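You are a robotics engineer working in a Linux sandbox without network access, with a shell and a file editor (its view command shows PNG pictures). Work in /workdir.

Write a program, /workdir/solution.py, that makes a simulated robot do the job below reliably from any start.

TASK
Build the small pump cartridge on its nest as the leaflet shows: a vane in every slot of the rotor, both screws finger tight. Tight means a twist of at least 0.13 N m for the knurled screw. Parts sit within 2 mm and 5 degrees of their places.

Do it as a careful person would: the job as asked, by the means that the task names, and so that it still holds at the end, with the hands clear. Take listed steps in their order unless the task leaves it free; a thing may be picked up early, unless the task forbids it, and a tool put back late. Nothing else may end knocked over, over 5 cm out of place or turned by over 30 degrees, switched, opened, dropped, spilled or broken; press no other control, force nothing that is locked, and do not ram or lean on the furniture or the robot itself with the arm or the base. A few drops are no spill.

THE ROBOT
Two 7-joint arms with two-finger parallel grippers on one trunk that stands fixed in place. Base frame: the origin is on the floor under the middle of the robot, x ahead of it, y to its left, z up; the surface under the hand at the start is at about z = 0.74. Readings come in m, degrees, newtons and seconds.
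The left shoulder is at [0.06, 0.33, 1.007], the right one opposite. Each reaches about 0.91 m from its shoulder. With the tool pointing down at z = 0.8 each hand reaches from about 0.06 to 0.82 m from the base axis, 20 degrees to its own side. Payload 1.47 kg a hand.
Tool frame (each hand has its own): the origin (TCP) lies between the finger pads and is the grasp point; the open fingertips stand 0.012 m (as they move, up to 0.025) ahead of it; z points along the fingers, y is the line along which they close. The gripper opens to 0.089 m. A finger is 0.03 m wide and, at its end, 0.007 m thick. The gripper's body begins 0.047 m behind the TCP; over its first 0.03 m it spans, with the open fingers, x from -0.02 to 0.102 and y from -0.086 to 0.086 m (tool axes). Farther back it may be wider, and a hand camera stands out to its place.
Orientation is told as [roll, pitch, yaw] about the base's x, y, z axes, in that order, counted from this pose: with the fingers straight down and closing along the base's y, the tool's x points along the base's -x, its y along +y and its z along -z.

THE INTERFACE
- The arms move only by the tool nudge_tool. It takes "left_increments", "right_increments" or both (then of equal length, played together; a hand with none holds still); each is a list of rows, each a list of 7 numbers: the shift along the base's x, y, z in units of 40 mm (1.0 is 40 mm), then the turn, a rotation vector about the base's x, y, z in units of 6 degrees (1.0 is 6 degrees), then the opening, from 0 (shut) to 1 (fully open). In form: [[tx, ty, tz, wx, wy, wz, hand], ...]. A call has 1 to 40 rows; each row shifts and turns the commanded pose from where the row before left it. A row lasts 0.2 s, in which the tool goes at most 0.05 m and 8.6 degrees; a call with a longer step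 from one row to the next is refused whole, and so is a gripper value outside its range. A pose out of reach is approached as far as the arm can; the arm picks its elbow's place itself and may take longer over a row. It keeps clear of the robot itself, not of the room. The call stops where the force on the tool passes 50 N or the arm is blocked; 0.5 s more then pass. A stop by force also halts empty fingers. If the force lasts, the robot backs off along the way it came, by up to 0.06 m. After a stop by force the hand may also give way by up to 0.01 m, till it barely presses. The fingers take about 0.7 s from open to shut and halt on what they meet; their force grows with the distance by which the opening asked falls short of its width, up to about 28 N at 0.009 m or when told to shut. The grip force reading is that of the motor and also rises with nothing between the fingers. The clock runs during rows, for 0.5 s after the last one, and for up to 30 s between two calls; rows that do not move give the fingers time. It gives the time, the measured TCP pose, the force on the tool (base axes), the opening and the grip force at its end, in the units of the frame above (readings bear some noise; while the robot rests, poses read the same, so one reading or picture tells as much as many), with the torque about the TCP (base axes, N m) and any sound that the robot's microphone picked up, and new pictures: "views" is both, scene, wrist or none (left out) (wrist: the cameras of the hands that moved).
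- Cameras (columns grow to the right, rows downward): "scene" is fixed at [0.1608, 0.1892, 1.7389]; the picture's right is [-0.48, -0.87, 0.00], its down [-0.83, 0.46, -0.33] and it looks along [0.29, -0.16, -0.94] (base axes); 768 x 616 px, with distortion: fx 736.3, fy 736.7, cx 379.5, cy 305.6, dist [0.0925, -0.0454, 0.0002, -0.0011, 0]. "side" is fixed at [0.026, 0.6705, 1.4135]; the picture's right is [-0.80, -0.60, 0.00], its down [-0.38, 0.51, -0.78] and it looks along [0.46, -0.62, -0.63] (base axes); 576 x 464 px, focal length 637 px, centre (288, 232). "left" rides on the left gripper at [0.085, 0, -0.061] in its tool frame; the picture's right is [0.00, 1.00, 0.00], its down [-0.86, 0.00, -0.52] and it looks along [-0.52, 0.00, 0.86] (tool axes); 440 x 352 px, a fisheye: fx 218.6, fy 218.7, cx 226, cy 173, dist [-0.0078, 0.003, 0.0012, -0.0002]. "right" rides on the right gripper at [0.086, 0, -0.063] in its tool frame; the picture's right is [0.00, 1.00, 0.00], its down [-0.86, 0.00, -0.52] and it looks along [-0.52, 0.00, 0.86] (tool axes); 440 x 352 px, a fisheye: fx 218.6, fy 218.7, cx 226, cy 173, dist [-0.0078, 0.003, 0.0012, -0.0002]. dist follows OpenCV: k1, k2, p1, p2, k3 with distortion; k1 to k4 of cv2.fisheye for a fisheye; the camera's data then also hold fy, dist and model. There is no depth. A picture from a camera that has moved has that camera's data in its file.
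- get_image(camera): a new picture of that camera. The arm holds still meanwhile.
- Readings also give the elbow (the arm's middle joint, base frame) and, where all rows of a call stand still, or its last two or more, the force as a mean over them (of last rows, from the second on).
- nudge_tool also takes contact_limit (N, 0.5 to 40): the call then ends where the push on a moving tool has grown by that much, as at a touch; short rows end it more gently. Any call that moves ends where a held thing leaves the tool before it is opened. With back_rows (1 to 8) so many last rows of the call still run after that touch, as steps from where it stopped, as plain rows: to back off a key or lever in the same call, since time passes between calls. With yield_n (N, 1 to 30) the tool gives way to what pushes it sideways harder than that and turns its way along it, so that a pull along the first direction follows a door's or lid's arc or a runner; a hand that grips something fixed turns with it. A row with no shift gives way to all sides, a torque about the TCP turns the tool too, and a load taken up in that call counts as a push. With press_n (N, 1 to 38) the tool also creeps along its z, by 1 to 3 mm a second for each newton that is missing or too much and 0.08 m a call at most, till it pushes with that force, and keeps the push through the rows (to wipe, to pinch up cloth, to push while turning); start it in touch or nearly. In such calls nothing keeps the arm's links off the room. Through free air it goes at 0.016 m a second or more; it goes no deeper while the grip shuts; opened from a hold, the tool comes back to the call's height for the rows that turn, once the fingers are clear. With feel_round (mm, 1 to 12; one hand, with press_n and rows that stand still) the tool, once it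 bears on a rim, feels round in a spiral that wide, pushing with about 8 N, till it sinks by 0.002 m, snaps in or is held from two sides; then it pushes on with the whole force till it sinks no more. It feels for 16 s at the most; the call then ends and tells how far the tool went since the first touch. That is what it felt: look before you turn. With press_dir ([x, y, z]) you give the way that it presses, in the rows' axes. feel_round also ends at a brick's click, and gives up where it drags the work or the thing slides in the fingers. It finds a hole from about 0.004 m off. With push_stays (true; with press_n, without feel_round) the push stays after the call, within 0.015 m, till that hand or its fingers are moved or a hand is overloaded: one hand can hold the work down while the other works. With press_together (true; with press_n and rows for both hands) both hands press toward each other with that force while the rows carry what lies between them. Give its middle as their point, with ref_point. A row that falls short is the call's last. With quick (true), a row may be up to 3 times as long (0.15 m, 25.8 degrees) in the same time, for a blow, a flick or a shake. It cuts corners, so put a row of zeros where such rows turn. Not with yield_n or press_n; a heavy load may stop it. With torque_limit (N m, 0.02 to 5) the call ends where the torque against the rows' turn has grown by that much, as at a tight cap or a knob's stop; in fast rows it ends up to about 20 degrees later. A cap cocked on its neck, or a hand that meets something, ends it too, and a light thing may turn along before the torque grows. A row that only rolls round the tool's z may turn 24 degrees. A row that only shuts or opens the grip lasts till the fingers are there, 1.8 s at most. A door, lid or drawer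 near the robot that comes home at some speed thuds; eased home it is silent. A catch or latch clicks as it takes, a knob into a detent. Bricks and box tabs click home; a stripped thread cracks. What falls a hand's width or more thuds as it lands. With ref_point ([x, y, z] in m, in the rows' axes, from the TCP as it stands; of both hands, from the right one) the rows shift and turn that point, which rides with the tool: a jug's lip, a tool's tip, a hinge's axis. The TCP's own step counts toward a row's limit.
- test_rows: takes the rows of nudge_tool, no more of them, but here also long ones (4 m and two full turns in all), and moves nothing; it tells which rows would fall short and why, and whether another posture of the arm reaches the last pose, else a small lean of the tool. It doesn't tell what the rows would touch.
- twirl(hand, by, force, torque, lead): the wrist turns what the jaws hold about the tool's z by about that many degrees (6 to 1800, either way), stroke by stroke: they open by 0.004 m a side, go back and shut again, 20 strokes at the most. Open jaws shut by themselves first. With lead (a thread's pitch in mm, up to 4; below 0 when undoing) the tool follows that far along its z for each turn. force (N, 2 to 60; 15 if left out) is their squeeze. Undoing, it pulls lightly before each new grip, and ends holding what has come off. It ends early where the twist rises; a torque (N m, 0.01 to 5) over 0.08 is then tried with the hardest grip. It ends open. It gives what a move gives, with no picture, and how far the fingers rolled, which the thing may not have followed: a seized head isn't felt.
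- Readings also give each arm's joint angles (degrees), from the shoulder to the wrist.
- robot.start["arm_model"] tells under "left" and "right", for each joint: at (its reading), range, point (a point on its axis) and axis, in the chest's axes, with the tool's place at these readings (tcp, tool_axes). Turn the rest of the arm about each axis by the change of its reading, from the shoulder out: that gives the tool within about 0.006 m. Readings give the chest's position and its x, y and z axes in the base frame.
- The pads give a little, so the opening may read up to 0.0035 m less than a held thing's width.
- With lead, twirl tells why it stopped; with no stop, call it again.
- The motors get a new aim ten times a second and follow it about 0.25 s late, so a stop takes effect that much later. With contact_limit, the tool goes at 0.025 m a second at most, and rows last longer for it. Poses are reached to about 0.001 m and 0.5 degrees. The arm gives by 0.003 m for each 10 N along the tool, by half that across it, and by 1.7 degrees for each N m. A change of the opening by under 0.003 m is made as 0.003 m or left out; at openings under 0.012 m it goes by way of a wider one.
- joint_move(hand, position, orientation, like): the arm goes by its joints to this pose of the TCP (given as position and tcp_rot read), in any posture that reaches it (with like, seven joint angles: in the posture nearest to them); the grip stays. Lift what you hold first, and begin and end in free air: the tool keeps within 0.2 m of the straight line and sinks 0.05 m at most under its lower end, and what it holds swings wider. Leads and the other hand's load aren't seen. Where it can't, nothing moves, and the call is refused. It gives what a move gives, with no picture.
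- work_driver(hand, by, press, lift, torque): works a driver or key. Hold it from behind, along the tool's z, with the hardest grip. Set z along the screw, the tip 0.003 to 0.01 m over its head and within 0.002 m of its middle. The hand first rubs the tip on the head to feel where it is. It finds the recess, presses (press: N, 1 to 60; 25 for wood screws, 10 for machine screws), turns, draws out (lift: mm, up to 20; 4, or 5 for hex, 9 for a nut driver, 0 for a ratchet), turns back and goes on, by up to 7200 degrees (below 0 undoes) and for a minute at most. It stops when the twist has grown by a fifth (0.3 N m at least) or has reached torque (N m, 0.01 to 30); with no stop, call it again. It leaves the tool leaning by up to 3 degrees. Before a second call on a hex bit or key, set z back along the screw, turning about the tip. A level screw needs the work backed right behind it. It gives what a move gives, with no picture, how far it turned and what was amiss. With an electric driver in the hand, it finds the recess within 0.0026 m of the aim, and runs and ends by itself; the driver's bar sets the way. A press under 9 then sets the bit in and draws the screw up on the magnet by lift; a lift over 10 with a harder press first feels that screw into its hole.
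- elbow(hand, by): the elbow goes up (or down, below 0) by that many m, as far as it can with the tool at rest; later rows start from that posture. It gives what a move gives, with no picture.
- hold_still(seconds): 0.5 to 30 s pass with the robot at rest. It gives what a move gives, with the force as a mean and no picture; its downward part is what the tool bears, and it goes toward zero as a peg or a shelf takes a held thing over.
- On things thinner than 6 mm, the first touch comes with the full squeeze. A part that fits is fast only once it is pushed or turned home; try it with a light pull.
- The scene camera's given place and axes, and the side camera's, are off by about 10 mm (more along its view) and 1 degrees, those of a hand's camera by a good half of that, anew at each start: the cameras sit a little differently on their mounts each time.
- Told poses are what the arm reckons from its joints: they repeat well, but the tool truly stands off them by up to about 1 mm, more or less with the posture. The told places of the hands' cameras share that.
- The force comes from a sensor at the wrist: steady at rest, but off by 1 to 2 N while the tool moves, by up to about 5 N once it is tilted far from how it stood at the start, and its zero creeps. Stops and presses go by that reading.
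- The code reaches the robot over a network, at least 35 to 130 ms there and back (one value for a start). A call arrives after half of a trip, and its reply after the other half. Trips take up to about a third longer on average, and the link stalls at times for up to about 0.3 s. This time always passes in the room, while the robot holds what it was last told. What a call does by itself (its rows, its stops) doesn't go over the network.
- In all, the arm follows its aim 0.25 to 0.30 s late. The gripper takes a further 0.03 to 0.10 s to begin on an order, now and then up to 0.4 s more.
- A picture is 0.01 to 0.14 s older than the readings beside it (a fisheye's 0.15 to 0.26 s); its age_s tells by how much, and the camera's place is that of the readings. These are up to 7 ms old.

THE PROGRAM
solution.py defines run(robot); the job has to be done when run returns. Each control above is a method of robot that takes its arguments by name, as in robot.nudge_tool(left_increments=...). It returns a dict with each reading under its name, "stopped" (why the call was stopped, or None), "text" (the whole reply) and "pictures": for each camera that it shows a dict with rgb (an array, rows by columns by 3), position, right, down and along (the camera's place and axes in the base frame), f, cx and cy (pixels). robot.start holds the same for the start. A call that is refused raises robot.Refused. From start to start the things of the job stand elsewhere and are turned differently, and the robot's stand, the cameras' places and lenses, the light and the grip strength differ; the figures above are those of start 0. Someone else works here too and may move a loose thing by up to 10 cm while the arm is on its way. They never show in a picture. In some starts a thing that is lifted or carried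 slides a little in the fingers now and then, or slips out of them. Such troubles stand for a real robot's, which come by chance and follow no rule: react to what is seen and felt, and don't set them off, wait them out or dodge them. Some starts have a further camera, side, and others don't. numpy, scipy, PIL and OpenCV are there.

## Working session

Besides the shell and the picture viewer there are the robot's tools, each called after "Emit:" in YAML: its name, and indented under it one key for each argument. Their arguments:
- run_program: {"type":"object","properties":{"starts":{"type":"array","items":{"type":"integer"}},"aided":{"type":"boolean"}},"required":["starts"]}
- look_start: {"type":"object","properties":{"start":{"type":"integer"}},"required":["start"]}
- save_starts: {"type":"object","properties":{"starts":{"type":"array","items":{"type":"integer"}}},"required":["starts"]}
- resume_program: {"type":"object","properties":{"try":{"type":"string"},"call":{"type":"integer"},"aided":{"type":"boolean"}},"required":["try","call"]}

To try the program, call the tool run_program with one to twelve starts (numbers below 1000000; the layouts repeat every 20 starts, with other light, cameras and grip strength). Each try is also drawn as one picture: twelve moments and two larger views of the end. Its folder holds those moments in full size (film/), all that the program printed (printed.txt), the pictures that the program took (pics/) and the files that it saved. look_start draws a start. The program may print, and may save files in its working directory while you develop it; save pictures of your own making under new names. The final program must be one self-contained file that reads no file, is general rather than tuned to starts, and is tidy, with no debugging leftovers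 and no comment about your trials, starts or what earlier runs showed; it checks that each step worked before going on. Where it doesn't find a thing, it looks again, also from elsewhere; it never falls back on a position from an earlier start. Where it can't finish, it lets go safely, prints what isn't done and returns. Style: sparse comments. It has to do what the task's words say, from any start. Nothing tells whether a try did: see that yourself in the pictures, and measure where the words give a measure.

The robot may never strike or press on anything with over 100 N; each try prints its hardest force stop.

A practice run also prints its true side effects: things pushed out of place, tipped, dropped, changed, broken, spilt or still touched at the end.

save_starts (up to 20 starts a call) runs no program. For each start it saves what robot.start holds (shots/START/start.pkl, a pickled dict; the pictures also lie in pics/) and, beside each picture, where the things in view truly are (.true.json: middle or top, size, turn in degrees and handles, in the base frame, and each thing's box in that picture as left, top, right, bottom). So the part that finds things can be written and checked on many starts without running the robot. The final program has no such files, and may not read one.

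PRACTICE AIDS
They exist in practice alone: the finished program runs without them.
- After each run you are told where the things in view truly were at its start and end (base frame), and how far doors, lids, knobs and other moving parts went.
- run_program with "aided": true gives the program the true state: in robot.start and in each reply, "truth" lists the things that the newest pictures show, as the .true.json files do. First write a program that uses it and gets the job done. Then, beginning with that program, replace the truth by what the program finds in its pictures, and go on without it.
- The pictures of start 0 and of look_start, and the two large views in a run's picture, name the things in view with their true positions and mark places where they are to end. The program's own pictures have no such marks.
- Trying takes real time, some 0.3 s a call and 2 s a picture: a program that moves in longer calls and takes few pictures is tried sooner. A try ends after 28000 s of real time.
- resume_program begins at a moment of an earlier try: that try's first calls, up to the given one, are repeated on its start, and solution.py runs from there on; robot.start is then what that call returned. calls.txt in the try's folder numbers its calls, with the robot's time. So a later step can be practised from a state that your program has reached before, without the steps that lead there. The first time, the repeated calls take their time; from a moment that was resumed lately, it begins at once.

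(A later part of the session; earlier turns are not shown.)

```bash
cd /workdir; cat src/e_cell.py
```

```text
# ---------------------------------------------------------------- the cell

TRAYS = {"vane tray": ((38, 88), 13), "pin tray": ((78, 25), 23)}
SWEEPS, STATIONS, STRETCH = (520, 580, 470), (380, 170, -40, -250), (280, 160)
LEVEL = (0.05, 0.02, 0.02)
SEEN, GLIMPSED, SURE = 0.45, 0.35, 0.38


def near_yaw(pose, like, period):
    return flat(*pose[:3, 3], yaw_of(like) + wrap(yaw_of(pose) - yaw_of(like), period))


def stretch(view):
    """The middle of the stretch of bench that a hand looks down on."""
    return apply(view.hand, (20, 0, 0))[:2] * (0, 1) + (570, 0)


def closest(views, pose):
    return sorted(views, key=lambda view: (not view.shows(view.project(pose[:3, 3])), apart(view.pose, pose)))[:3]


class Cell:
    def __init__(self, robot):
        self.robot = robot
        self.arms = [Arm(robot, "left"), Arm(robot, "right")]
        self.large = [Thing(name) for name in ("nest", "plate", "ring", "rotor", "cover", "vane tray", "pin tray")]
        self.nest, self.plate, self.ring, self.rotor, self.cover, self.vane_tray, self.pin_tray = self.large
        self.vanes = [Thing("vane", pocket, self.vane_tray) for pocket in VANE_POCKETS]
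        self.dowels = [Thing("dowel", pocket, self.pin_tray) for pocket in DOWEL_POCKETS]
        self.screws = [Thing("screw", pocket, self.pin_tray) for pocket in SCREW_POCKETS]
        self.things = self.large + self.vanes + self.dowels + self.screws
        self.active, self.inspected, self.fitted, self.origin, self.area = None, [], [], None, None

    # ------------------------------------------------------------ getting about

    def placed(self):
        return [thing for thing in self.things if not thing.lost and thing.parent not in self.arms]

    def posts(self, *without):
        return np.array([post for thing in self.placed() if thing not in without for post in thing.posts()])

    def park(self, arm):
        arm.swing(flat(arm.shoulder[0] + 190, arm.shoulder[1] + arm.sign * 290, 1000, 180))
        if arm is self.active:
            self.active = None

    def use(self, arm):
        if self.active not in (None, arm):
            self.park(self.active)
        self.active = arm
        if arm.nest is not None:
            self.nest.put(arm.nest)

    def nearest(self, pose, enough=40):
        """Takes the arm that reaches a pose the better; if both do it well enough, the one at work."""
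        self.use(max(self.arms, key=lambda arm: min(arm.slack(pose), enough) + (arm is self.active)))
        return self.active

    def travel(self, arm, goal, opening=None):
        if not arm.load and (arm.twisted() or arm.aim[2, 3] > HIGH + 50):
            arm.swing(goal)
        for _ in range(2):
            if self.cross(arm, goal, opening):
                return
            log("STOP short", arm.miss(goal), arm.joints)
            arm.swing(goal)
        arm.barred.append(goal)
        raise Short(f"the {arm.side} hand did not get where it was sent")

    def cross(self, arm, goal, opening):
        """Up, across clear of everything, and down. A load is carried low, since what falls far bounces far."""
        points = hand_points(*sorted((arm.width, opening or arm.width)))[::3]
        if arm.load:
            points = np.vstack([points, apply(arm.load.local, arm.load.kind.hull[::3])])
        posts, path, needs = self.posts(), [arm.aim], []
        for row in np.array(arm.rows_to([goal], 25 if arm.load else 12, 8)):
            path.append(frame(path[-1][:3, 3] + 40 * row[:3], turn(6 * row[3:6]) @ path[-1][:3, :3]))
        for pose in path:
            at = apply(pose, points)
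            beside, above = gaps(at, posts)
            lowest = min(above[beside < 22].min(initial=1e3), at[:, 2].min() - TABLE - 26)
            needs.append(max(pose[2, 3] + (18 if arm.load else 10) - lowest, min(arm.aim[2, 3], goal[2, 3])))
        if arm.load:
            steps = np.arange(len(path))
            heights = (needs - 25 * np.maximum(np.abs(steps[:, None] - steps) - 0.5, 0)).max(1)
            path = [shifted(pose, UP * (height - pose[2, 3])) for pose, height in zip(path, heights)]
        else:
            path = [shifted(pose, UP * max(0, max(needs) - pose[2, 3])) for pose in (arm.aim, goal)]
        rows = arm.rows_to(path + [goal], 36 if arm.load else 40)
        if opening:
            for row in rows[len(arm.rows_to(path[:1], 40)):]:
                row[6] = opening / OPEN
            arm.opening = opening
        stopped = arm.send(rows + arm.still(3))
        if not stopped and max(arm.miss(goal)) > 2:
            stopped = arm.go(goal, speed=20, rest=3)
        return not stopped and max(arm.miss(goal)) < 2.5

    # ------------------------------------------------------------ looking

    def sweep(self, x):
        """Looks over the whole bench with the hands' cameras, which no arm can hide it from."""
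        looks = zip(np.repeat(STATIONS, 2), itertools.cycle((90, 270, 270, 90)))
        return [self.overlook(flat(x, y), winding, 200, 0) for y, winding in looks]

    def find_nest(self, views):
        def sighting(view):
            _, guess = max((search(view, NEST, stretch(view), STRETCH, 2.2, TABLE + dz)[0] for dz in (-16, 0, 16)),
                           key=lambda f: f[0])
            return fit([view], NEST, guess, (5, 5, 8, 1, 1, 2))

        pose, share = max(map(sighting, views), key=lambda f: f[1])
        log("nest", round(share, 2), untwist(pose))
        if share < 0.55:
            raise Lost("the nest is not to be seen")
        self.nest.put(flat(*pose[:2, 3], TABLE, yaw_of(pose)))

    def survey(self, views):
        """Finds the parts and the trays; where two of them fit a place, the one that fits better has it."""
        found, missing = [], self.large[1:]
        for view in views:
            view.pose = view.hand @ view.arm.mount
        for thing in missing:
            shape, guesses = thing.kind.shape, []
            for view in views:
                guesses += (search_blue(view, *TRAYS[thing.name], stretch(view), STRETCH) if thing.name in TRAYS
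                            else search(view, shape, stretch(view), STRETCH, 1.6, count=3))
            for _, guess in sorted(guesses, key=lambda f: -f[0])[:14]:
                found.append((*fit_loose(closest(views, guess), shape, guess, HELD, (4, 3, 2, 1.5, 1.5)), thing))
        for pose, score, thing in sorted(found, key=lambda f: -f[1]):
            if score > 0.5 and thing in missing and all(other in missing or apart(pose, other.pose) > 45
                                                        for other in self.large):
                thing.put(flat(*pose[:2, 3], TABLE, yaw_of(pose)))
                missing.remove(thing)
                log("survey", thing.name, round(score, 2), untwist(thing.pose)[[0, 1, 5]], "other", max([round(s, 2) for p, s, t in found if t is thing and apart(p, pose) > 20], default=0))
        if missing:
            raise Lost(f"the {missing[0].name} is not to be seen")
        self.area = np.sort([thing.pose[:2, 3] for thing in self.large], 0)[[0, -1]]
        self.orient_pin_tray(closest(views, self.pin_tray.pose))
        log("# AREA", self.area.round().tolist())

    def orient_pin_tray(self, views):
        """The end with the black screw heads is the darker one."""
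        def brightness(pose):
            heads = np.vstack([apply(pose @ pocket, arc(4, 70, 8)[:, :3]) for pocket in SCREW_POCKETS])
            pixels = [view.project(heads) for view in views]
            values = np.vstack([view.sample(at[None])[0, view.shows(at)] for view, at in zip(views, pixels)])
            return values.max(1).mean() if len(values) else 100

        log("pin tray ends", brightness(self.pin_tray.pose), brightness(self.pin_tray.pose @ flat(yaw=180)))
        self.pin_tray.put(min((self.pin_tray.pose @ flat(yaw=yaw) for yaw in (0, 180)), key=brightness))

    def calibrate(self, arm):
        """Finds how the hand's camera sits on its mount, and the nest, from looks all round it."""
        self.use(arm)
        nest = self.nest.pose
        views, seen = [], []
        for winding, height, back, aside in ((180, 160, 30, 0), (270, 120, 0, 50), (330, 140, 0, -40),
                                             (225, 110, 0, -50), (130, 110, 10, 50), (80, 120, 60, 0), (35, 130, 0, 0)):
            heading = arm.heading(nest)
            spot = flat(*nest[:2, 3], TABLE + height, heading) @ flat(-back, aside)
            while arm.slack(spot) < 25:
                spot = shifted(spot, -polar(5, heading))
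            spot = flat(*spot[:3, 3], arm.heading(spot) + arm.sign * winding)
            if arm.aim[2, 3] > HIGH:
                arm.swing(spot)
            arm.go(spot, rest=3)
            view = arm.look()
            _, guess = max((search(view, NEST, nest[:2, 3], 50, 1.4, TABLE + dz, yaw_of(nest) + np.arange(-8, 9, 2))[0]
                            for dz in range(-28, 29, 4)), key=lambda f: f[0])
            pose, share = fit([view], NEST, guess, (5, 5, 5, 1, 1, 2))
            if share > SEEN:
                views.append(view)
                seen.append(pose)
        if len(views) < 4:
            raise Lost(f"the {arm.side} camera does not find the nest")
        nest = flat(*np.mean([pose[:2, 3] for pose in seen], 0), TABLE, yaw_of(seen[0]))

        def locate(x, k):
            wobble = twist(x[9 + 6 * k:15 + 6 * k]) if len(x) > 9 else np.eye(4)
            return inverse(views[k].hand @ wobble @ arm.mount @ twist(x[:6])) @ nest @ flat(x[6], x[7], 0, x[8])

        def misfit(x):
            return np.concatenate([0.02 * x[:6]] + [untwist(inverse(locate(x, k)) @ inverse(view.pose) @ pose)
                                                    for k, (view, pose) in enumerate(zip(views, seen))])

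        start = np.r_[least_squares(misfit, np.zeros(9), loss="soft_l1").x, np.zeros(6 * len(views))]
        spread = [30] * 3 + [3] * 3 + [30, 30, 10] + ([0.5] * 3 + [0.12] * 3) * len(views)
        x, share = refine([(view, NEST, lambda x, k=k: locate(x, k)) for k, view in enumerate(views)],
                          spread, (3, 2, 1.5, 1.5), start)
        if share < SEEN:
            raise Lost(f"the {arm.side} camera's looks at the nest do not agree")
        arm.mount = arm.mount @ twist(x[:6])
        arm.nest = nest @ flat(x[6], x[7], 0, x[8])
        self.nest.put(arm.nest)
        log("mount", x[:6], "nest", untwist(self.nest.pose)[[0, 1, 5]], round(share, 2), x[9:].reshape(-1, 6).std(0))

    def set_up(self):
        for arm in self.arms:
            self.park(arm)
        for x in SWEEPS:
            try:
                views = self.sweep(x)
                self.find_nest(views)
                for arm in self.arms[::-1]:
                    self.calibrate(arm)
                return self.survey(views)
            except Trouble as trouble:
                log("TROUBLE", trouble)
                if x == SWEEPS[-1]:
                    raise

    def measure(self, view, thing, leeway=1.0, turning=2.0):
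        """Corrects the pose of a thing that is about where it is thought to be; tells how much of it was seen."""
        radii = (2, 1.5, 1.5) if leeway < 1 else (3, 2, 1.5, 1.5) if leeway < 2 else (4, 3, 2, 1.5, 1.5)
        pose, share = fit([view], thing.kind.shape, thing.pose, (leeway, leeway, *LEVEL, turning), radii)
        log("measure", thing.name, round(share, 2), untwist(inverse(thing.pose) @ pose)[[0, 1, 5]], untwist(inverse(self.nest.pose) @ pose)[[0, 1, 5]] if thing in self.fitted else "")
        if share > SEEN:
            thing.put(flat(*pose[:2, 3], thing.pose[2, 3], yaw_of(pose)), thing.parent)
        return share

    def locate(self, views, thing, reach, centre=None):
        """Finds a large thing that stands on the bench."""
        centre, shape = thing.pose[:2, 3] if centre is None else centre, thing.kind.shape
        view = min(views, key=lambda view: np.linalg.norm(view.project((*centre, TABLE)) - view.centre + (0, 70)))
        guesses = (search_blue(view, *TRAYS[thing.name], centre, reach, count=1) if thing.name in TRAYS
                   else search(view, shape, centre, reach, 1.0 if reach < 60 else 1.3, count=3))
        if len(views) > 1:
            guesses.append((0, thing.pose))
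        fits = [fit(views, shape, guess, (3, 3, *LEVEL, 3)) for _, guess in guesses
                if all(apart(guess, other.pose) > 30 for other in self.large if other is not thing)]
        pose, share = max(fits, key=lambda f: f[1], default=(thing.pose, 0))
        pose = near_yaw(shifted(pose, UP * (TABLE - pose[2, 3])), thing.pose, shape.period)
        log("locate", thing.name, [round(g[0], 2) for g in guesses], [round(f[1], 2) for f in fits], untwist(inverse(thing.pose) @ pose)[[0, 1, 5]])
        if share > 0.5:
            thing.put(pose)
        return share > 0.5

    def overlook(self, pose, winding=180, height=140, beyond=45):
        """A look from above with a hand's camera."""
        arm = self.nearest(pose)
        heading = arm.heading(pose)
        spot = flat(*pose[:2, 3], TABLE + height, heading + arm.sign * winding) @ flat(beyond)
        while arm.slack(spot) < 20:
            spot = shifted(spot, -polar(5, heading))
        self.travel(arm, spot, OPEN)
        return arm.look()

    def inspect(self, thing):
        """Looks for a large thing round its last place, from several sides if need be."""
        places = [(thing.pose, winding) for winding in (180, 90, 270)]
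        if thing.name in TRAYS:
            places += [(flat(*place), 180) for place in self.grid(200, (0, 60))]
        for place, winding in places:
            if self.locate([self.overlook(place, winding)], thing, 130, place[:2, 3]):
                self.inspected.append(thing)
                return
        raise (Stuck if thing.name in TRAYS else Lost)(f"the {thing.name} is not to be seen")

    def on_bench(self, part):
        return part in self.large and part.pose[2, 3] < TABLE + 1 and lean_of(part.pose) < 1

    def spot(self, view, part, wary):
        """A last look at a part before it is gripped."""
        if self.on_bench(part):
            return self.locate([view], part, 40)
        if part.parent:
            return (self.measure(view, part.parent, 3, 3) > SEEN
                    and (self.measure(view, part, 0.7) > GLIMPSED or not wary))
        view.posts = self.posts(part)
        pose, score = fit_loose([view], part.kind.outline, part.pose, (1.5, 1.5, 0.02, 0.02, 0.02, 3))
        log("spot", round(score, 2), untwist(pose @ inverse(part.pose))[5].round(1), apply(pose, part.kind.outline.middle) - apply(part.pose, part.kind.outline.middle))
        if score > SEEN:
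            part.put(pose)
        return True

    def slot_brightness(self, slot):
        """The inside of a slot against the ring, seen from across the rotor, where an empty one is black."""
        arm, way = self.nearest(shifted(slot, UP * 80), 25), bearing(slot[:3, 3] - self.rotor.pose[:3, 3])
        eye = flat(*slot[:2, 3], TABLE + 120, way) @ flat(-80)
        hands = [eye @ flat(yaw=yaw) @ flat(*-arm.mount[:2, 3]) for yaw in (0, 30, -30, 55, -55)]
< truncated lines 284-621 >
...ble:
            log("TROUBLE", trouble)
            seat = self.origin
            self.insert(arm, part, seat)
        self.release(arm, part, seat)
        if seat.host is None:
            part.lost = True
        elif seat is not self.origin:
            self.fitted.append(part)
            self.verify(arm, part)
        log("truth", told_truth(self.robot, part.pose))

    def lose(self, part):
        """Lets go of what may be left in the fingers, and backs off."""
        arm = self.active
        if arm.load:
            arm.load = None
            arm.grip(arm.gape, 8)
        part.put(part.pose)
        part.lost = True
        if part in self.fitted:
            self.fitted.remove(part)

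    def check_dowels(self):
        """Puts back any dowel that a falling ring has knocked out."""
        views = [self.overlook(self.nest.pose, winding, 125, 10) for winding in (135, 225)]
        for dowel in self.dowels:
            if max(self.measure(view, dowel) for view in views) < SEEN:
                self.lose(dowel)
        self.build_all(self.dowels)

    def unjam(self):
        """Presses down a rotor that has fallen onto the shaft and stuck there."""
        above = flat(*self.nest.pose[:2, 3], self.rotor.hull[:, 2].max() + 12 + fingertip(0))
        arm = self.nearest(above, 25)
        self.travel(arm, above @ flat(yaw=arm.heading(above) + 180), 0.001)
        self.tamp(arm)
        log("unjam", lowest_finger(arm.pose, 0) - TABLE, arm.force)
        arm.rise(30, 10)
        raise Lost("the rotor had stuck on the shaft")

    def build(self, part):
        for _ in range(16):
            try:
                if part.lost:
                    self.hunt(part)
                    if part is self.ring and self.on_bench(part):
                        self.check_dowels()
                    if part is self.rotor and part not in self.fitted and apart(part.pose, self.nest.pose) < 4:
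                        self.unjam()
                if part not in self.fitted:
                    self.advance(part)
                if part in self.fitted:
                    return
            except Lost as trouble:
                log("TROUBLE", trouble)
                self.lose(part)
            except Short as trouble:
                log("TROUBLE", trouble)
                if self.active.load:
                    raise
            except Cramped:
                if part.parent or part in self.large:
                    raise
                with contextlib.suppress(Short):
                    self.drag(part)
        raise Stuck(f"the {part.name} could not be fitted")

    def build_all(self, parts):
        """Fits parts of a kind; one that cannot be got at waits until the others are out of the way."""
        waiting, failures = [part for part in parts if part not in self.fitted], 0
        while waiting:
            part = waiting.pop(0)
            try:
                self.build(part)
                failures = 0
            except Stuck as trouble:
                log("TROUBLE postponed", trouble)
                waiting.append(part)
                failures += 1
                if failures >= len(waiting) or self.active.load:
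                    raise

    def tighten(self, screw):
        """Runs a screw down until it is tight; the height of its head tells that it has gone all the way."""
        arm = self.nearest(shifted(screw.pose, UP * 100), 25)

        def hand(tip):
            return flat(*screw.pose[:2, 3], TABLE + tip + fingertip(0), arm.heading(screw.pose) + 180)

        def twirl(by):
            self.travel(arm, hand(SCREW_TOP + 16), screw.kind.opening)
            if not arm.push(hand(SCREW_TOP - 8.5), 3, 4):
                raise Trouble("the fingers met something at a screw")
            stopped = arm.twirl(by, TIGHT)
            log("twirl", arm.reply["fingers rolled"], stopped)
            arm.grip(screw.kind.opening)
            arm.rise(22, 10)
            return stopped or ""

        for _ in range(3):
            tight = any("torque asked" in twirl(1080) for _ in range(4))
            self.travel(arm, hand(SCREW_TOP + 14), 0.001)
            arm.go(hand(SCREW_TOP - 5), speed=1, contact_limit=3)
            head = arm.pose[2, 3] - fingertip(0) - TABLE
            log("head top", head)
            arm.rise(12)
            if tight and abs(head - SCREW_TOP) < 1.5:
                return
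            if tight:
                twirl(-540)
        raise Trouble("a screw does not get tight")

    # ------------------------------------------------------------ parts that have fallen

    def way_out(self, part):
        """The arm, the hand on top of a part, and the shift that takes the part where it has the most room."""
        hull, posts, points = part.hull, self.posts(part), hand_points(0, 0)
        weight = apply(part.pose, UP * (58 if part.name == "screw" else part.kind.height / 2))
        firm = hull[np.hypot(*(hull - weight).T[:2]) < 13]
        walls, top = posts[posts[:, 6] > hull[:, 2].min() + 2], firm[firm[:, 2] > firm[:, 2].max() - 1.5].mean(0)

        def gap(shift):
            return np.maximum(*gaps(hull + shift, walls)).min()

        def room(hand, shift=0):
            return min(self.room(apply(hand, points) + shift, posts), 5)

        def worth(shift):
            return min(gaps(hull + shift, walls)[0].min(), 35) - 0.05 * np.hypot(*(top + shift)[:2] - self.area.mean(0))

        shifts = [(worth(shift), shift)
                  for shift in (polar(length, way) for length in (20, 40, 60) for way in range(0, 360, 10))
                  if all(gap(shift * share) > min(gap(0), 1) - 0.6 for share in np.linspace(0, 1, 13))]
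        hands = [(0.15 * abs(tilt) + 0.2 * abs(x) + 0.5 * abs(y), pads(*top, closing, tilt, 0) @ flat(-x, y))
                 for closing in range(0, 360, 15) for y in (0, -4, 4) for sign in (-1, 1)
                 for tilt, x in sign * np.array([(0, 3), (0, 9), (0, 12), (10, 13), (22, 13), (7, -12), (15, -12)])]
        hands = [(3 * room(hand) - cost + min(arm.slack(hand), 60) / 30 + (arm is self.active), arm, hand)
                 for cost, hand in hands for arm in self.arms if arm.reaches(hand) and room(hand) > 1]
        options = [(merit + gain, arm, hand, shift) for merit, arm, hand in hands for gain, shift in shifts]
        for _, arm, hand, shift in sorted(options, key=lambda option: -option[0])[:3000]:
            if arm.reaches(shifted(hand, shift)) and all(room(hand, shift * share / 8) > 1 for share in range(1, 9)):
                log("way out", arm.side, shift, "room", room(hand), "lean", lean_of(hand), "at", apply(inverse(hand), top))
                return arm, hand, shift
        raise Stuck(f"no hand can get at the {part.name}")

    def drag(self, part):
        """Draws a part out of a tight place, under the tips of the shut fingers."""
        arm, hand, shift = self.way_out(part)
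        self.use(arm)
        self.travel(arm, shifted(hand, UP * 25), 0.001)
        arm.go(shifted(hand, UP * 12), speed=8, rest=1)
        if arm.go(shifted(hand, -UP * 4), speed=1, contact_limit=2.5):
            log("touch", arm.pose[2, 3] - hand[2, 3], arm.force)
            arm.rise(-1.6)
            log("press", arm.pose[2, 3] - hand[2, 3], arm.force)
            arm.go(shifted(arm.aim, shift), speed=3, contact_limit=12)
            log("dragged", (arm.pose - hand)[:3, 3], arm.force)
        arm.rise(25)
        part.lost = True

    def recognise(self, views, part, centre, reach):
        """The poses that a part may have near a place, each with its score and its seat if it is in one."""
        kind, shape, posts = part.kind, part.kind.outline, self.posts()
        for view in views:
            for thing in self.placed():
                view.posts = self.posts(thing)
                view.discount(thing.kind.outline, thing.pose)
            view.posts = posts
        stack = Stack(views, centre[:2, 3], reach, 1.5 if part in self.large else 1.0)
        heights = ground(stack.grid.reshape(-1, 3), posts).reshape(stack.grid.shape[:2]).round(1)
        level, leaning = RESTS.get(part.name, DISC_RESTS)
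        starts = [centre @ frame(-shape.middle)]
        if part in self.large and apart(self.nest.pose, centre) < 1.4 * reach:
            starts += [best_spin(views, shape, self.seats(part)[0].pose @ twist((0, 0, lift, *polar(7, way))))
                       for lift in range(4, 29, 6) for way in range(0, 360, 90)]
        guesses = [(*fit_loose(views, shape, start, FREE), False) for start in starts]
        for height in np.unique(heights):
            top = cv2.erode((heights == height).astype(np.uint8), np.ones((int(9 / stack.step),) * 2))
            for rest in level + leaning if top.any() else ():
                overhang = 7 if rest in level else 7 + max(shape.radius, kind.height / 2)
                allowed = cv2.dilate(top, np.ones((2 * int(overhang / stack.step) + 1,) * 2)) > 0
                period = shape.period if not any(rest) else 180 if rest in level and 90 in rest else 360
                rotation = turn((rest[0], 0, 0)) @ turn(UP * rest[1])
                poses = stack.search(shape, resting(kind, rotation, 0, 0, height), period, allowed,
                                     *((3, 24) if rest in level and part not in self.large else (8, 8)))
                guesses += [(*fit_loose(views, shape, pose, HELD, (2.5,)), rest in level) for pose in poses
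                            if part in self.large or np.maximum(*gaps(apply(pose, kind.hull), posts)).min() > -4]
        found = []
        for guess, _, is_level in sorted(guesses, key=lambda guess: -guess[1])[:30]:
            if part in self.large and not is_level:
                guess = best_spin(views, shape, fit_loose(views, shape, guess, FREE)[0])
            for (spread, credit), slide in itertools.product(((FREE, 0.9), (HELD, 1.0))[:1 + is_level],
                                                             (-2.5, 2.5) if part.name == "dowel" else (0,)):
                pose, score = fit_loose(views, shape, guess @ flat(z=slide), spread)
                hull = apply(pose, kind.hull)
                borne = (hull[:, 2].min() > TABLE - 4 and free_by(hull, posts).min() < 5 if part in self.large
                         else can_rest(hull, posts))
                if borne and pose[0, 3] < self.back:
                    found.append((credit * score, pose, None))
        seats = [] if part.name == "vane" else self.seats(part)
        for seat in self.pockets(part) + seats[::1 if part in self.large else 12]:
            if apart(seat.pose, centre) < 1.4 * reach:
                spins = range(-18, 18, 6) if part is self.rotor else (0,)
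                pose, score = max((fit_loose(views, shape, seat.pose @ flat(yaw=spin), (0.7, 0.7, *LEVEL, 2))
                                   for spin in spins), key=lambda f: f[1])
                found.append((1.1 * score, pose, seat))
        found = [(score - 0.04 * sum(np.linalg.norm(apply(pose, shape.middle) - at) < 3 for at in part.sighted),
                  pose, seat) for score, pose, seat in found]
        return sorted(found, key=lambda f: -f[0])

    def look_for(self, part, centre, reach, windings):
        stand = flat(*np.clip(centre[:2, 3], *(self.area + ((-40, -150), (10, 150)))), TABLE)
        if self.active and self.active.winding(self.active.pose) > 180:
            windings = windings[::-1]
        views = [self.overlook(stand, winding, 125, 10) for winding in windings]
        for thing in self.large[1:]:
            if self.on_bench(thing) and not thing.lost and apart(thing.pose, centre) < reach + thing.kind.shape.radius:
                self.locate(views, thing, 30)
        found = self.recognise(views, part, centre, reach)
        log("look_for", centre[:2, 3], [(round(s, 2), (apply(p, part.kind.outline.middle) - UP * TABLE).round().tolist(), round(lean_of(p)), bool(t)) for s, p, t in found[:3]])
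        return found

    def slot_taken(self, vane):
        """The slot into which a vane has fallen by itself, if it has."""
        seat = min(self.seats(vane), key=lambda seat: apart(seat.pose, vane.pose))
        if apart(seat.pose, vane.pose) > 20 or self.slot_brightness(seat.pose) < 0.37:
            return None
        arm, way = self.active, bearing(seat.pose[:3, 3] - self.rotor.pose[:3, 3])
        hands = [pads(*self.rotor.pose[:3, 3] + polar(12, way) + UP * 40, way + side, 0, 0) for side in (90, -90)]
        self.travel(arm, min(hands, key=lambda hand: abs(arm.winding(hand) - 180)), 0.001)
        flush = self.tamp(arm)
        log("slot taken", flush, lowest_finger(arm.pose, 0) - TABLE)
        arm.rise(30, 10)
        return seat if flush else None

    def sighting(self, part, centre, doubts):
        """The best guess at a part near a place; what is doubtful gets a closer look, once."""
        middle = frame(part.kind.outline.middle)
        found, earlier = self.look_for(part, centre, 125, (45, 135, 225, 315)), len(doubts)
        if not found or found[0][0] < 0.6:
            if part.name == "vane" and apart(centre, part.pose) < 20 and (seat := self.slot_taken(part)):
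                return 1.0, seat.pose, seat
            for score, pose, _ in found:
                if score > 0.3 and len(doubts) < earlier + 3 and all(apart(pose @ middle, at) > 15 for at in doubts):
                    doubts.append(pose @ middle)
            found = [(min(0.8 * score, SURE), pose, seat) for score, pose, seat in found]
            for doubt in doubts[earlier:]:
                found += self.look_for(part, doubt, 30, (30, 100, 180, 260, 330))
        return max(found, key=lambda f: f[0], default=(0, None, None))

    def hunt(self, part):
        """Finds a part round the place where it was last, or else anywhere on the bench."""
        last, doubts = part.pose @ frame(part.kind.outline.middle), []
        best = (min(0.27 + 0.03 * part.guesses, SURE), None, None)
        others = sorted((flat(*place) for place in self.grid(200, (0, 60))), key=lambda pose: apart(pose, last))
        for centre in [last] + others:
            best = max(best, self.sighting(part, centre, doubts), key=lambda f: f[0])
            if best[0] > SURE:
                break
        else:
            part.guesses += 1
        _, pose, seat = best
        if pose is None:
            raise Stuck(f"the {part.name} is nowhere to be seen")
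        part.sighted.append(apply(pose, part.kind.outline.middle))
        part.put(pose, seat and seat.host)
        part.put(max(end_for_end(part), key=lambda pose: pose[2, 2]), part.parent)
        part.lost = False
        if seat and seat.host.name not in TRAYS:
            self.fitted.append(part)
        log("found", [(t["centre"], t["yaw"], t["tilt"]) for t in self.robot.last.get("truth", []) if part.name in t["name"] and np.hypot(*(1000 * np.array(t["centre"][:2]) - apply(part.pose, part.kind.outline.middle)[:2])) < 12])
```

```bash
cd /workdir; sed -n 283,625p src/e_cell.py
```

```text
        hands = [eye @ flat(yaw=yaw) @ flat(*-arm.mount[:2, 3]) for yaw in (0, 30, -30, 55, -55)]
        self.travel(arm, max(hands, key=lambda hand: arm.reaches(hand, -math.inf)), OPEN)
        view = arm.look()
        self.measure(view, self.rotor)
        pose = flat(*self.rotor.pose[:3, 3], way + wrap(yaw_of(self.rotor.pose) - way, 36))
        patches = block((19.5, 25), (-0.4, 0.4), (24, 24), (6, 2, 1)), arc(37, 24, 20, span=(-50, 50))[:, :3]
        inside, ring = (np.median(view.sample(view.project(apply(pose, patch))[None]).mean(2)) for patch in patches)
        log("slot", round(float(inside)), round(float(ring)), round(float(inside / ring), 2))
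        return inside / ring

    def in_hand(self, view, part):
        if part not in self.large:
            return
        local = inverse(view.pose) @ view.hand @ flat(*part.local[:3, 3] + UP * part.kind.height / 2)
        rest = flat(z=-part.kind.height / 2) @ frame(rotation=part.local[:3, :3])
        sights = [(view, part.kind.shape, lambda x: local @ twist(x) @ rest)]
        x, share = max((refine(sights, (0.04, 1, 4, 0.3, 2, 3), (4, 3, 2, 1.5, 1.5), (0, 0, -drop, 0, 0, 0))
                        for drop in (0, 3, 6, 9, 12)), key=lambda f: f[1])
        if share > 0.4:
            part.local = inverse(view.hand) @ view.pose @ local @ twist(x) @ rest
        log("held", part.name, round(share, 2), x, "y", part.local[1, 3].round(2))

    # ------------------------------------------------------------ handling

    def seats(self, part):
        """The free places for a part."""
        yaw = yaw_of(self.plate.local)
        if part is self.plate:
            return [Seat(self.nest, flat(0, 0, PLATE_TOP - 21.1, half), 45) for half in (0, 180)]
        if part is self.ring:
            return [Seat(self.nest, flat(0, 0, PLATE_TOP, yaw + half), 44) for half in (0, 180)]
        if part is self.cover:
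            return [Seat(self.nest, flat(0, 0, RING_TOP, yaw + half), 20) for half in (0, 180)]
        if part is self.rotor:
            return [Seat(self.nest, flat(0, 0, PLATE_TOP, slot), 24, TABLE + RING_TOP) for slot in range(0, 360, 36)]
        if part.name == "vane":
            seats = [Seat(self.rotor, flat(*polar(VANE_CIRCLE, slot), slot + half), 24, TABLE + RING_TOP)
                     for slot in range(0, 360, 36) for half in (0, 180)]
        else:
            host, angles, z, entry = ((self.plate, DOWEL_ANGLES, 12.1, 9) if part.name == "dowel"
                                      else (self.cover, SCREW_ANGLES, -24, 36))
            seats = [Seat(host, flat(*polar(HOLE_CIRCLE, angle)[:2], z, spin), entry)
                     for angle in angles for spin in range(0, 360, 30)]
        return [seat for seat in seats
                if all(apart(seat.pose, other.pose) > 6 for other in self.fitted if other.name == part.name)]

    def pockets(self, part):
        """The free pockets for a part in its tray."""
        tray, places = {"vane": (self.vane_tray, VANE_POCKETS), "dowel": (self.pin_tray, DOWEL_POCKETS),
                        "screw": (self.pin_tray, SCREW_POCKETS)}.get(part.name, (None, []))
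        others = [other.local for other in self.things if other.parent is tray and other is not part]
        return [Seat(tray, place, tray.kind.height - 5) for place in places
                if all(apart(other, place) > 6 for other in others)]

    def grid(self, step, margin):
        """Places all over the part of the bench where the things were set out."""
        spans = (self.area + np.outer((-1, 1), margin)).T
        return block(*spans, (TABLE, TABLE), [int(np.ptp(span) / step) + 2 for span in spans] + [1])

    def spots(self, part, arm):
        """Roomy places on the bench for an arm to put a part, the best first, each with an arm that can take it on."""
        def slack(arm, point):
            return arm.slack(flat(*point[:2], TABLE + 120)) if np.hypot(*(point - arm.shoulder)[:2]) > 330 else 0

        takers = sorted(self.arms, key=lambda taker: -slack(taker, self.nest.pose[:3, 3]))
        takers = takers[:1 + (slack(takers[1], self.nest.pose[:3, 3]) > 15)]
        places = self.grid(45, (-25, 230))
        room = gaps(places, self.posts(part))[0].min(1)
        for k in np.argsort(0.15 * np.hypot(*(places - part.pose[:3, 3]).T[:2]) - np.minimum(room, 130)):
            if room[k] > sum(part.kind.bodies[0][2:5]) + 35 and slack(arm, places[k]) > 35:
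                yield from ((taker, places[k]) for taker in takers if slack(taker, places[k]) > 35)

    def stands(self, part):
        return [Seat(None, flat(*place, yaw), 0) for arm in self.arms
                for _, place in itertools.islice(self.spots(part, arm), 5) for yaw in range(0, 360, 30)]

    def berths(self, part, arm):
        """Places for a part as it lies, turned so that a hand has room to upend it."""
        points, posts = hand_points(10, 40), self.posts(part)
        for (taker, place), side in itertools.product(self.spots(part, arm), (90, -90)):
            way = taker.heading(flat(*place)) + side
            hand = low_hand(place + UP * 4 + polar(part.kind.height / 2 - 10, way), polar(1, way), 10)
            if (all(taker.reaches(shifted(hand, UP * lift), 25) for lift in (0, 80))
                    and all(np.linalg.norm(place - at) > 40 for at in part.sighted)
                    and self.room(apply(hand, points), posts) > 10):
                for half in (0,) if part.name == "screw" else (0, 180):
                    rotation = turn(UP * (way + half - bearing(part.pose[:3, 2]))) @ part.pose[:3, :3]
                    yield Seat(None, resting(part.kind, rotation, *place[:2], TABLE), 0)

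    def ways(self, part):
        """Grasps and the places that they can serve: first its seat, then steps on the way there."""
        lean = lean_of(part.pose)
        if self.on_bench(part) or part not in self.large and lean < 10:
            yield upright_grasps(part), self.seats(part)
        if part in self.large:
            yield upright_grasps(part), self.stands(part)
        elif not part.parent:
            if abs(lean - 88) < 10:
                yield upending_grasps(part), self.stands(part) if part.name == "vane" else self.seats(part)
            yield lifting_grasps(part), [seat for arm in self.arms
                                         for seat in itertools.islice(self.berths(part, arm), 8)]

    @property
    def back(self):
        """Where the free bench ends; the leaflet leans behind it."""
        return self.area[1, 0] + 90

    def room(self, points, posts):
        """The clearance of a hand from things and from the leaflet."""
        return min(clearance(points, posts), self.back - (points[:, 0] - 0.45 * (points[:, 2] - TABLE)).max())

    def plan(self, part):
        """The best arm, grasp and seat for a part; after each miss at a fallen one, things get a wider berth."""
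        posts, shapes = self.posts(part), functools.cache(hand_points)
        avoided, middle = posts.copy(), part.pose @ frame(part.kind.outline.middle)
        if not part.parent and part not in self.large:
            avoided[:, 5] += 2 * sum(apart(miss, middle) < 45 for miss in part.misses)
        for grasps, seats in self.ways(part):
            best = (math.inf, None)
            for grasp in sorted(grasps, key=lambda grasp: grasp.cost):
                if grasp.cost > best[0] - 3:
                    break
                pick, points = grasp.part @ grasp.hand, shapes(grasp.width, grasp.opening)
                arms = [arm for arm in self.arms if arm.reaches(pick) and arm.reaches(shifted(pick, UP * 80), 4)]
                room = self.room(apply(pick, points), avoided) if arms else 0
                if room < 1:
                    continue
                cost = grasp.cost + 40 / room + sum(8 for miss in part.misses if np.abs(miss - pick).max() < 2)
                for seat in seats:
                    place = seat.pose @ grasp.hand
                    place = shifted(place, UP * max(0, seat.floor + 2 - lowest_finger(place, grasp.width)))
                    able = [arm for arm in arms if arm.reaches(place) and arm.reaches(shifted(place, UP * 60), 4)]
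                    if not able or cost > best[0]:
                        continue
                    space = self.room(apply(place, points), posts)
                    for arm in able if space > 1 else ():
                        total = (cost + 20 / space + 60 / min(arm.slack(pick), arm.slack(place))
                                 + 2 * (arm is not self.active) + abs(arm.winding(pick) - arm.winding(place)) / 120)
                        if seat.host is self.rotor:
                            total += self.slot_span(seat.pose)[1] - RING_BORE[1]
                        if total < best[0]:
                            best = (total, (arm, grasp, seat))
                            log_note = (arm.side, round(float(total), 1), 'w', grasp.width, 'lean', round(lean_of(pick)), round(lean_of(place)), 'room', round(float(room), 1), round(float(space), 1), 'wind', round(arm.winding(pick)), round(arm.winding(place)), seat.host and seat.host.name, seat.pose[:2, 3].round().tolist())
            if best[1]:
                log("plan", part.name, log_note)
                return best[1]
        raise Cramped(f"no hand can bring the {part.name} to its place")

    def slot_span(self, pose):
        """From the rotor's middle through a vane's place: the direction, and how far it is to the ring."""
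        way = polar(1, bearing(pose[:3, 3] - self.rotor.pose[:3, 3]))
        bore = inverse(self.ring.pose @ flat(yaw=135))
        start, step = apply(bore, self.rotor.pose[:3, 3])[:2] / RING_BORE, (bore[:3, :3] @ way)[:2] / RING_BORE
        return way, max(np.roots([step @ step, 2 * start @ step, start @ start - 1]).real)

    def pick(self, part):
        if part.parent and part.parent not in self.inspected:
            self.inspect(part.parent)
        for attempt in range(5):
            arm, grasp, seat = self.plan(part)
            self.use(arm)
            part.put(grasp.part, part.parent)
            goal = part.pose @ grasp.hand
            way = part.pose[:3, 2] if part in self.large else UP
            depth = (part.hull @ way).max() - apply(goal, (0, 0, -fingertip(grasp.width))) @ way
            depth = max(depth, part.hull[:, 2].max() - lowest_finger(goal, grasp.width))
            self.travel(arm, shifted(goal, way * (depth + 25)), grasp.opening)
            if not self.spot(arm.look(), part, not attempt):
                self.inspect(part.parent or part)
                continue
            if alike(grasp.part, part.pose, 6, 6):
                break
        else:
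            raise Lost(f"the {part.name} is not where it was seen")
        goal, unloaded = part.pose @ grasp.hand, arm.force[2]
        part.misses.append(goal)
        over = shifted(goal, way * (depth + 5))
        arm.go(over, speed=15, rest=1)
        if grasp.opening - grasp.width < 8:
            arm.settle(over, 0.5)
        on_floor = lowest_finger(goal, grasp.width) < part.hull[:, 2].min() + 2
        touched = not arm.push(goal, 2 if on_floor else 3, 4)
        if touched and arm.pose[2, 3] > goal[2, 3] + (1.8 if on_floor else 2.5):
            raise Lost(f"the fingers met something at the {part.name}")
        if on_floor and (touched or arm.go(shifted(arm.aim, -UP * 4), speed=1, contact_limit=2.5)):
            log("floor", touched, arm.pose[2, 3] - goal[2, 3], arm.force)
            goal = shifted(goal, UP * (arm.pose[2, 3] - goal[2, 3]))
        arm.grip(0, 2)
        log("grip", round(arm.width, 1), arm.force, untwist(inverse(goal) @ arm.pose))
        if not max(grasp.width - 3.5, 2) < arm.width < grasp.width + 2:
            arm.grip(grasp.opening)
            raise Lost(f"the {part.name} is not in the fingers")
        self.origin = Seat(part.parent, part.local, part.parent.kind.height - 5 if part.parent else 0)
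        off_centre = twist(untwist(inverse(arm.pose) @ goal) * (1, 0, 1, 0, 1, 0))
        part.local, part.parent = off_centre @ inverse(grasp.hand), arm
        arm.load, arm.grasped, arm.gape = part, arm.width, grasp.opening
        arm.rise(self.origin.entry + 12, 6, 2)
        if part in self.large:
            self.in_hand(arm.look(), part)
        elif not self.origin.host and unloaded - arm.force[2] > 1.35:
            arm.lower(goal[2, 3], 2, 4)
            raise Lost(f"something else came up with the {part.name}")
        part.misses.pop()
        return arm, seat

    def mouth(self, view, part, seat):
        """Where a part has to be aimed, going by a fresh look at what takes it."""
        if seat.host not in (None, self.nest):
            self.measure(view, seat.host)
        pose = seat.pose
        if seat.floor > TABLE:
            self.measure(view, self.ring)
            if part is self.rotor:
                return flat(*self.ring.pose[:2, 3], pose[2, 3], yaw_of(pose))
            way, span = self.slot_span(pose)
            return shifted(pose, way * (min((SLOT_ROOT + span) / 2, VANE_CIRCLE + 0.8) - VANE_CIRCLE))
        return pose

    def gauge(self, arm, part, seat):
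        """Touches the flat beside a hole, to learn how far the part hangs out of the fingers."""
        beside = shifted(seat.pose, UP * seat.entry + 0.3 * (seat.host.pose - seat.pose)[:3, 3] * (1, 1, 0))
        arm.go(shifted(beside, UP * 14) @ inverse(part.local), speed=10)
        arm.push(shifted(beside, -UP * 4) @ inverse(part.local), 1.5, 4)
        log("gauge", part.pose[2, 3] - beside[2, 3])
        part.put(shifted(part.pose, UP * (beside[2, 3] - 0.3 - part.pose[2, 3])), arm)
        arm.rise(6)

    def peck(self, arm, part, mouth, entry):
        """Finds a hole by light touches all round it; rubbing would turn a part that is held by one corner."""
        for radius, angle in [(0, 0), *itertools.product((1.3, 2.5), range(0, 360, 45))]:
            place = shifted(mouth, polar(radius, angle))
            arm.go(shifted(arm.aim, UP * 2), shifted(place, UP * (entry + 2)) @ inverse(part.local), speed=2, rest=1)
            arm.go(shifted(arm.aim, -UP * 5.5), speed=0.7, contact_limit=3)
            log("peck", radius, angle, (part.pose - mouth)[:3, 3], arm.force)
            if part.pose[2, 3] < mouth[2, 3] + entry - 1.2:
                return place
        raise Stuck(f"the {part.name} does not find its hole")

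    def insert(self, arm, part, seat):
        """Brings a held part into its seat, as deep as the fingers can go."""
        def hand(pose, height):
            return shifted(pose, UP * height) @ inverse(part.local)

        self.travel(arm, hand(seat.pose, seat.entry + 14))
        for attempt in range(4):
            view = arm.look()
            self.in_hand(view, part)
            mouth = self.mouth(view, part, seat)
            if seat.host is self.plate:
                self.gauge(arm, part, seat)
            depth = max(seat.floor + 1 - lowest_finger(hand(mouth, 0), arm.width), 0)
            end = hand(mouth, depth or 3)[2, 3]
            leeway = 12 if part.name == "screw" or seat.host in (None, self.pin_tray) else 2.5
            over = hand(mouth, seat.entry + 2)
            if arm.push(over, 3, 4):
                arm.settle(over)
            log("over", untwist(inverse(mouth) @ part.pose)[[0, 1, 2, 5]], arm.force)
            if seat.host is self.plate and lean_of(over) > 26:
                mouth = self.peck(arm, part, mouth, seat.entry)
            if part is self.rotor and arm.push(hand(mouth, seat.entry - 2), 1, 9):
                mouth = seat.pose
            if arm.push(hand(mouth, max(seat.entry - 5, depth or 3)), 1, 9):
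                arm.lower(end, 2, 8)
            log("down", attempt, untwist(inverse(mouth) @ part.pose)[[0, 1, 2, 5]], arm.force)
            if attempt and arm.pose[2, 3] > end + leeway:
                arm.feel(2 + attempt)
                log("felt", untwist(inverse(mouth) @ part.pose)[[0, 1, 2, 5]], arm.force)
            if arm.pose[2, 3] < end + leeway:
                break
            arm.rise(hand(mouth, seat.entry + 14)[2, 3] - arm.pose[2, 3], 6, 0)
            arm.go(hand(seat.pose, seat.entry + 14), speed=6, rest=3)
        else:
            raise Stuck(f"the {part.name} does not go in")
        if seat.host is self.rotor:
            self.root_vane(arm, part)
        elif seat.host is self.nest and part is not self.rotor and not attempt:
            arm.settle(hand(seat.pose, part.pose[2, 3] - seat.pose[2, 3]))
        if not depth:
            arm.lower(hand(mouth, -2)[2, 3], 1.5, 5)
        log("seated", untwist(inverse(seat.pose) @ part.pose)[[0, 1, 2, 5]], arm.force)

    def root_vane(self, arm, vane):
        """Turns the rotor true by the vane, and slides the vane to the root of its slot."""
        middle = flat(*self.rotor.pose[:2, 3])
        way = self.slot_span(vane.pose)[0]
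        error = wrap(bearing(way) - yaw_of(self.nest.pose), 36)
        if abs(error) > 1.5:
            steps = [middle @ flat(yaw=-error * share) @ inverse(middle) for share in (0.25, 0.5, 0.75, 1)]
            arm.go(*[step @ arm.aim for step in steps], speed=1.5, contact_limit=8)
            correction = middle @ flat(yaw=-wrap(yaw_of(self.rotor.local), 36)) @ inverse(middle)
            self.rotor.put(correction @ self.rotor.pose, self.nest)
            log("turned", error, arm.force)
            way = self.slot_span(vane.pose)[0]
        if self.slot_span(vane.pose)[1] > VANE_CIRCLE + 7:
            log("root from", apart(vane.pose, self.rotor.pose), "camera outside" if arm.pose[:3, 0] @ way < 0 else "camera inside")
            arm.go(shifted(arm.aim, -5 * way), speed=0.7, contact_limit=3)
            log("root at", apart(vane.pose, self.rotor.pose), arm.force @ way)

    def tamp(self, arm):
        """Presses on the rotor with the fingers shut, and tells whether all under them is flush with it."""
        arm.grip(0)
        arm.lower(arm.pose[2, 3] - lowest_finger(arm.pose, 0) + TABLE + RING_TOP - 2, 1.5, 10)
        return lowest_finger(arm.pose, 0) < TABLE + RING_TOP + 2

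    def release(self, arm, part, seat):
        arm.load = None
        arm.grip(arm.gape, 2)
        part.local, part.parent = seat.local, seat.host
        depth = part.hull[:, 2].max() - lowest_finger(arm.pose, arm.width)
        if seat.floor > TABLE:
            depth = part.kind.height - part.kind.tip
            arm.grip(0)
            if arm.width > 2:
                log("stuck", arm.width)
                arm.grip(arm.gape)
                arm.rise(depth + 8)
                if not self.tamp(arm):
                    raise Lost(f"the {part.name} sticks out")
            arm.opening = arm.gape
        arm.rise(depth + 25, 10, 3)

    def verify(self, arm, part):
        if part.name in ("vane", "screw"):
            return
        view, seat = arm.look(), part.pose
        if part is self.rotor:
            yaws = yaw_of(seat) + np.arange(-18, 18, 2)
            part.put(search(view, ROTOR, seat[:2, 3], 1, 0.7, seat[2, 3], yaws)[0][1], self.nest)
        if self.measure(view, part) < (SEEN if part in self.large else GLIMPSED) or apart(part.pose, seat) > 2.5:
            raise Lost(f"the {part.name} does not sit right")
        if part.name == "dowel":
            self.measure(view, self.plate)

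    def advance(self, part):
        """Takes a part to its seat, or a step on the way there."""
        arm, seat = self.pick(part)
        try:
            self.insert(arm, part, seat)
        except Stuck as trouble:
            log("TROUBLE", trouble)
            seat = self.origin
            self.insert(arm, part, seat)
        self.release(arm, part, seat)
```

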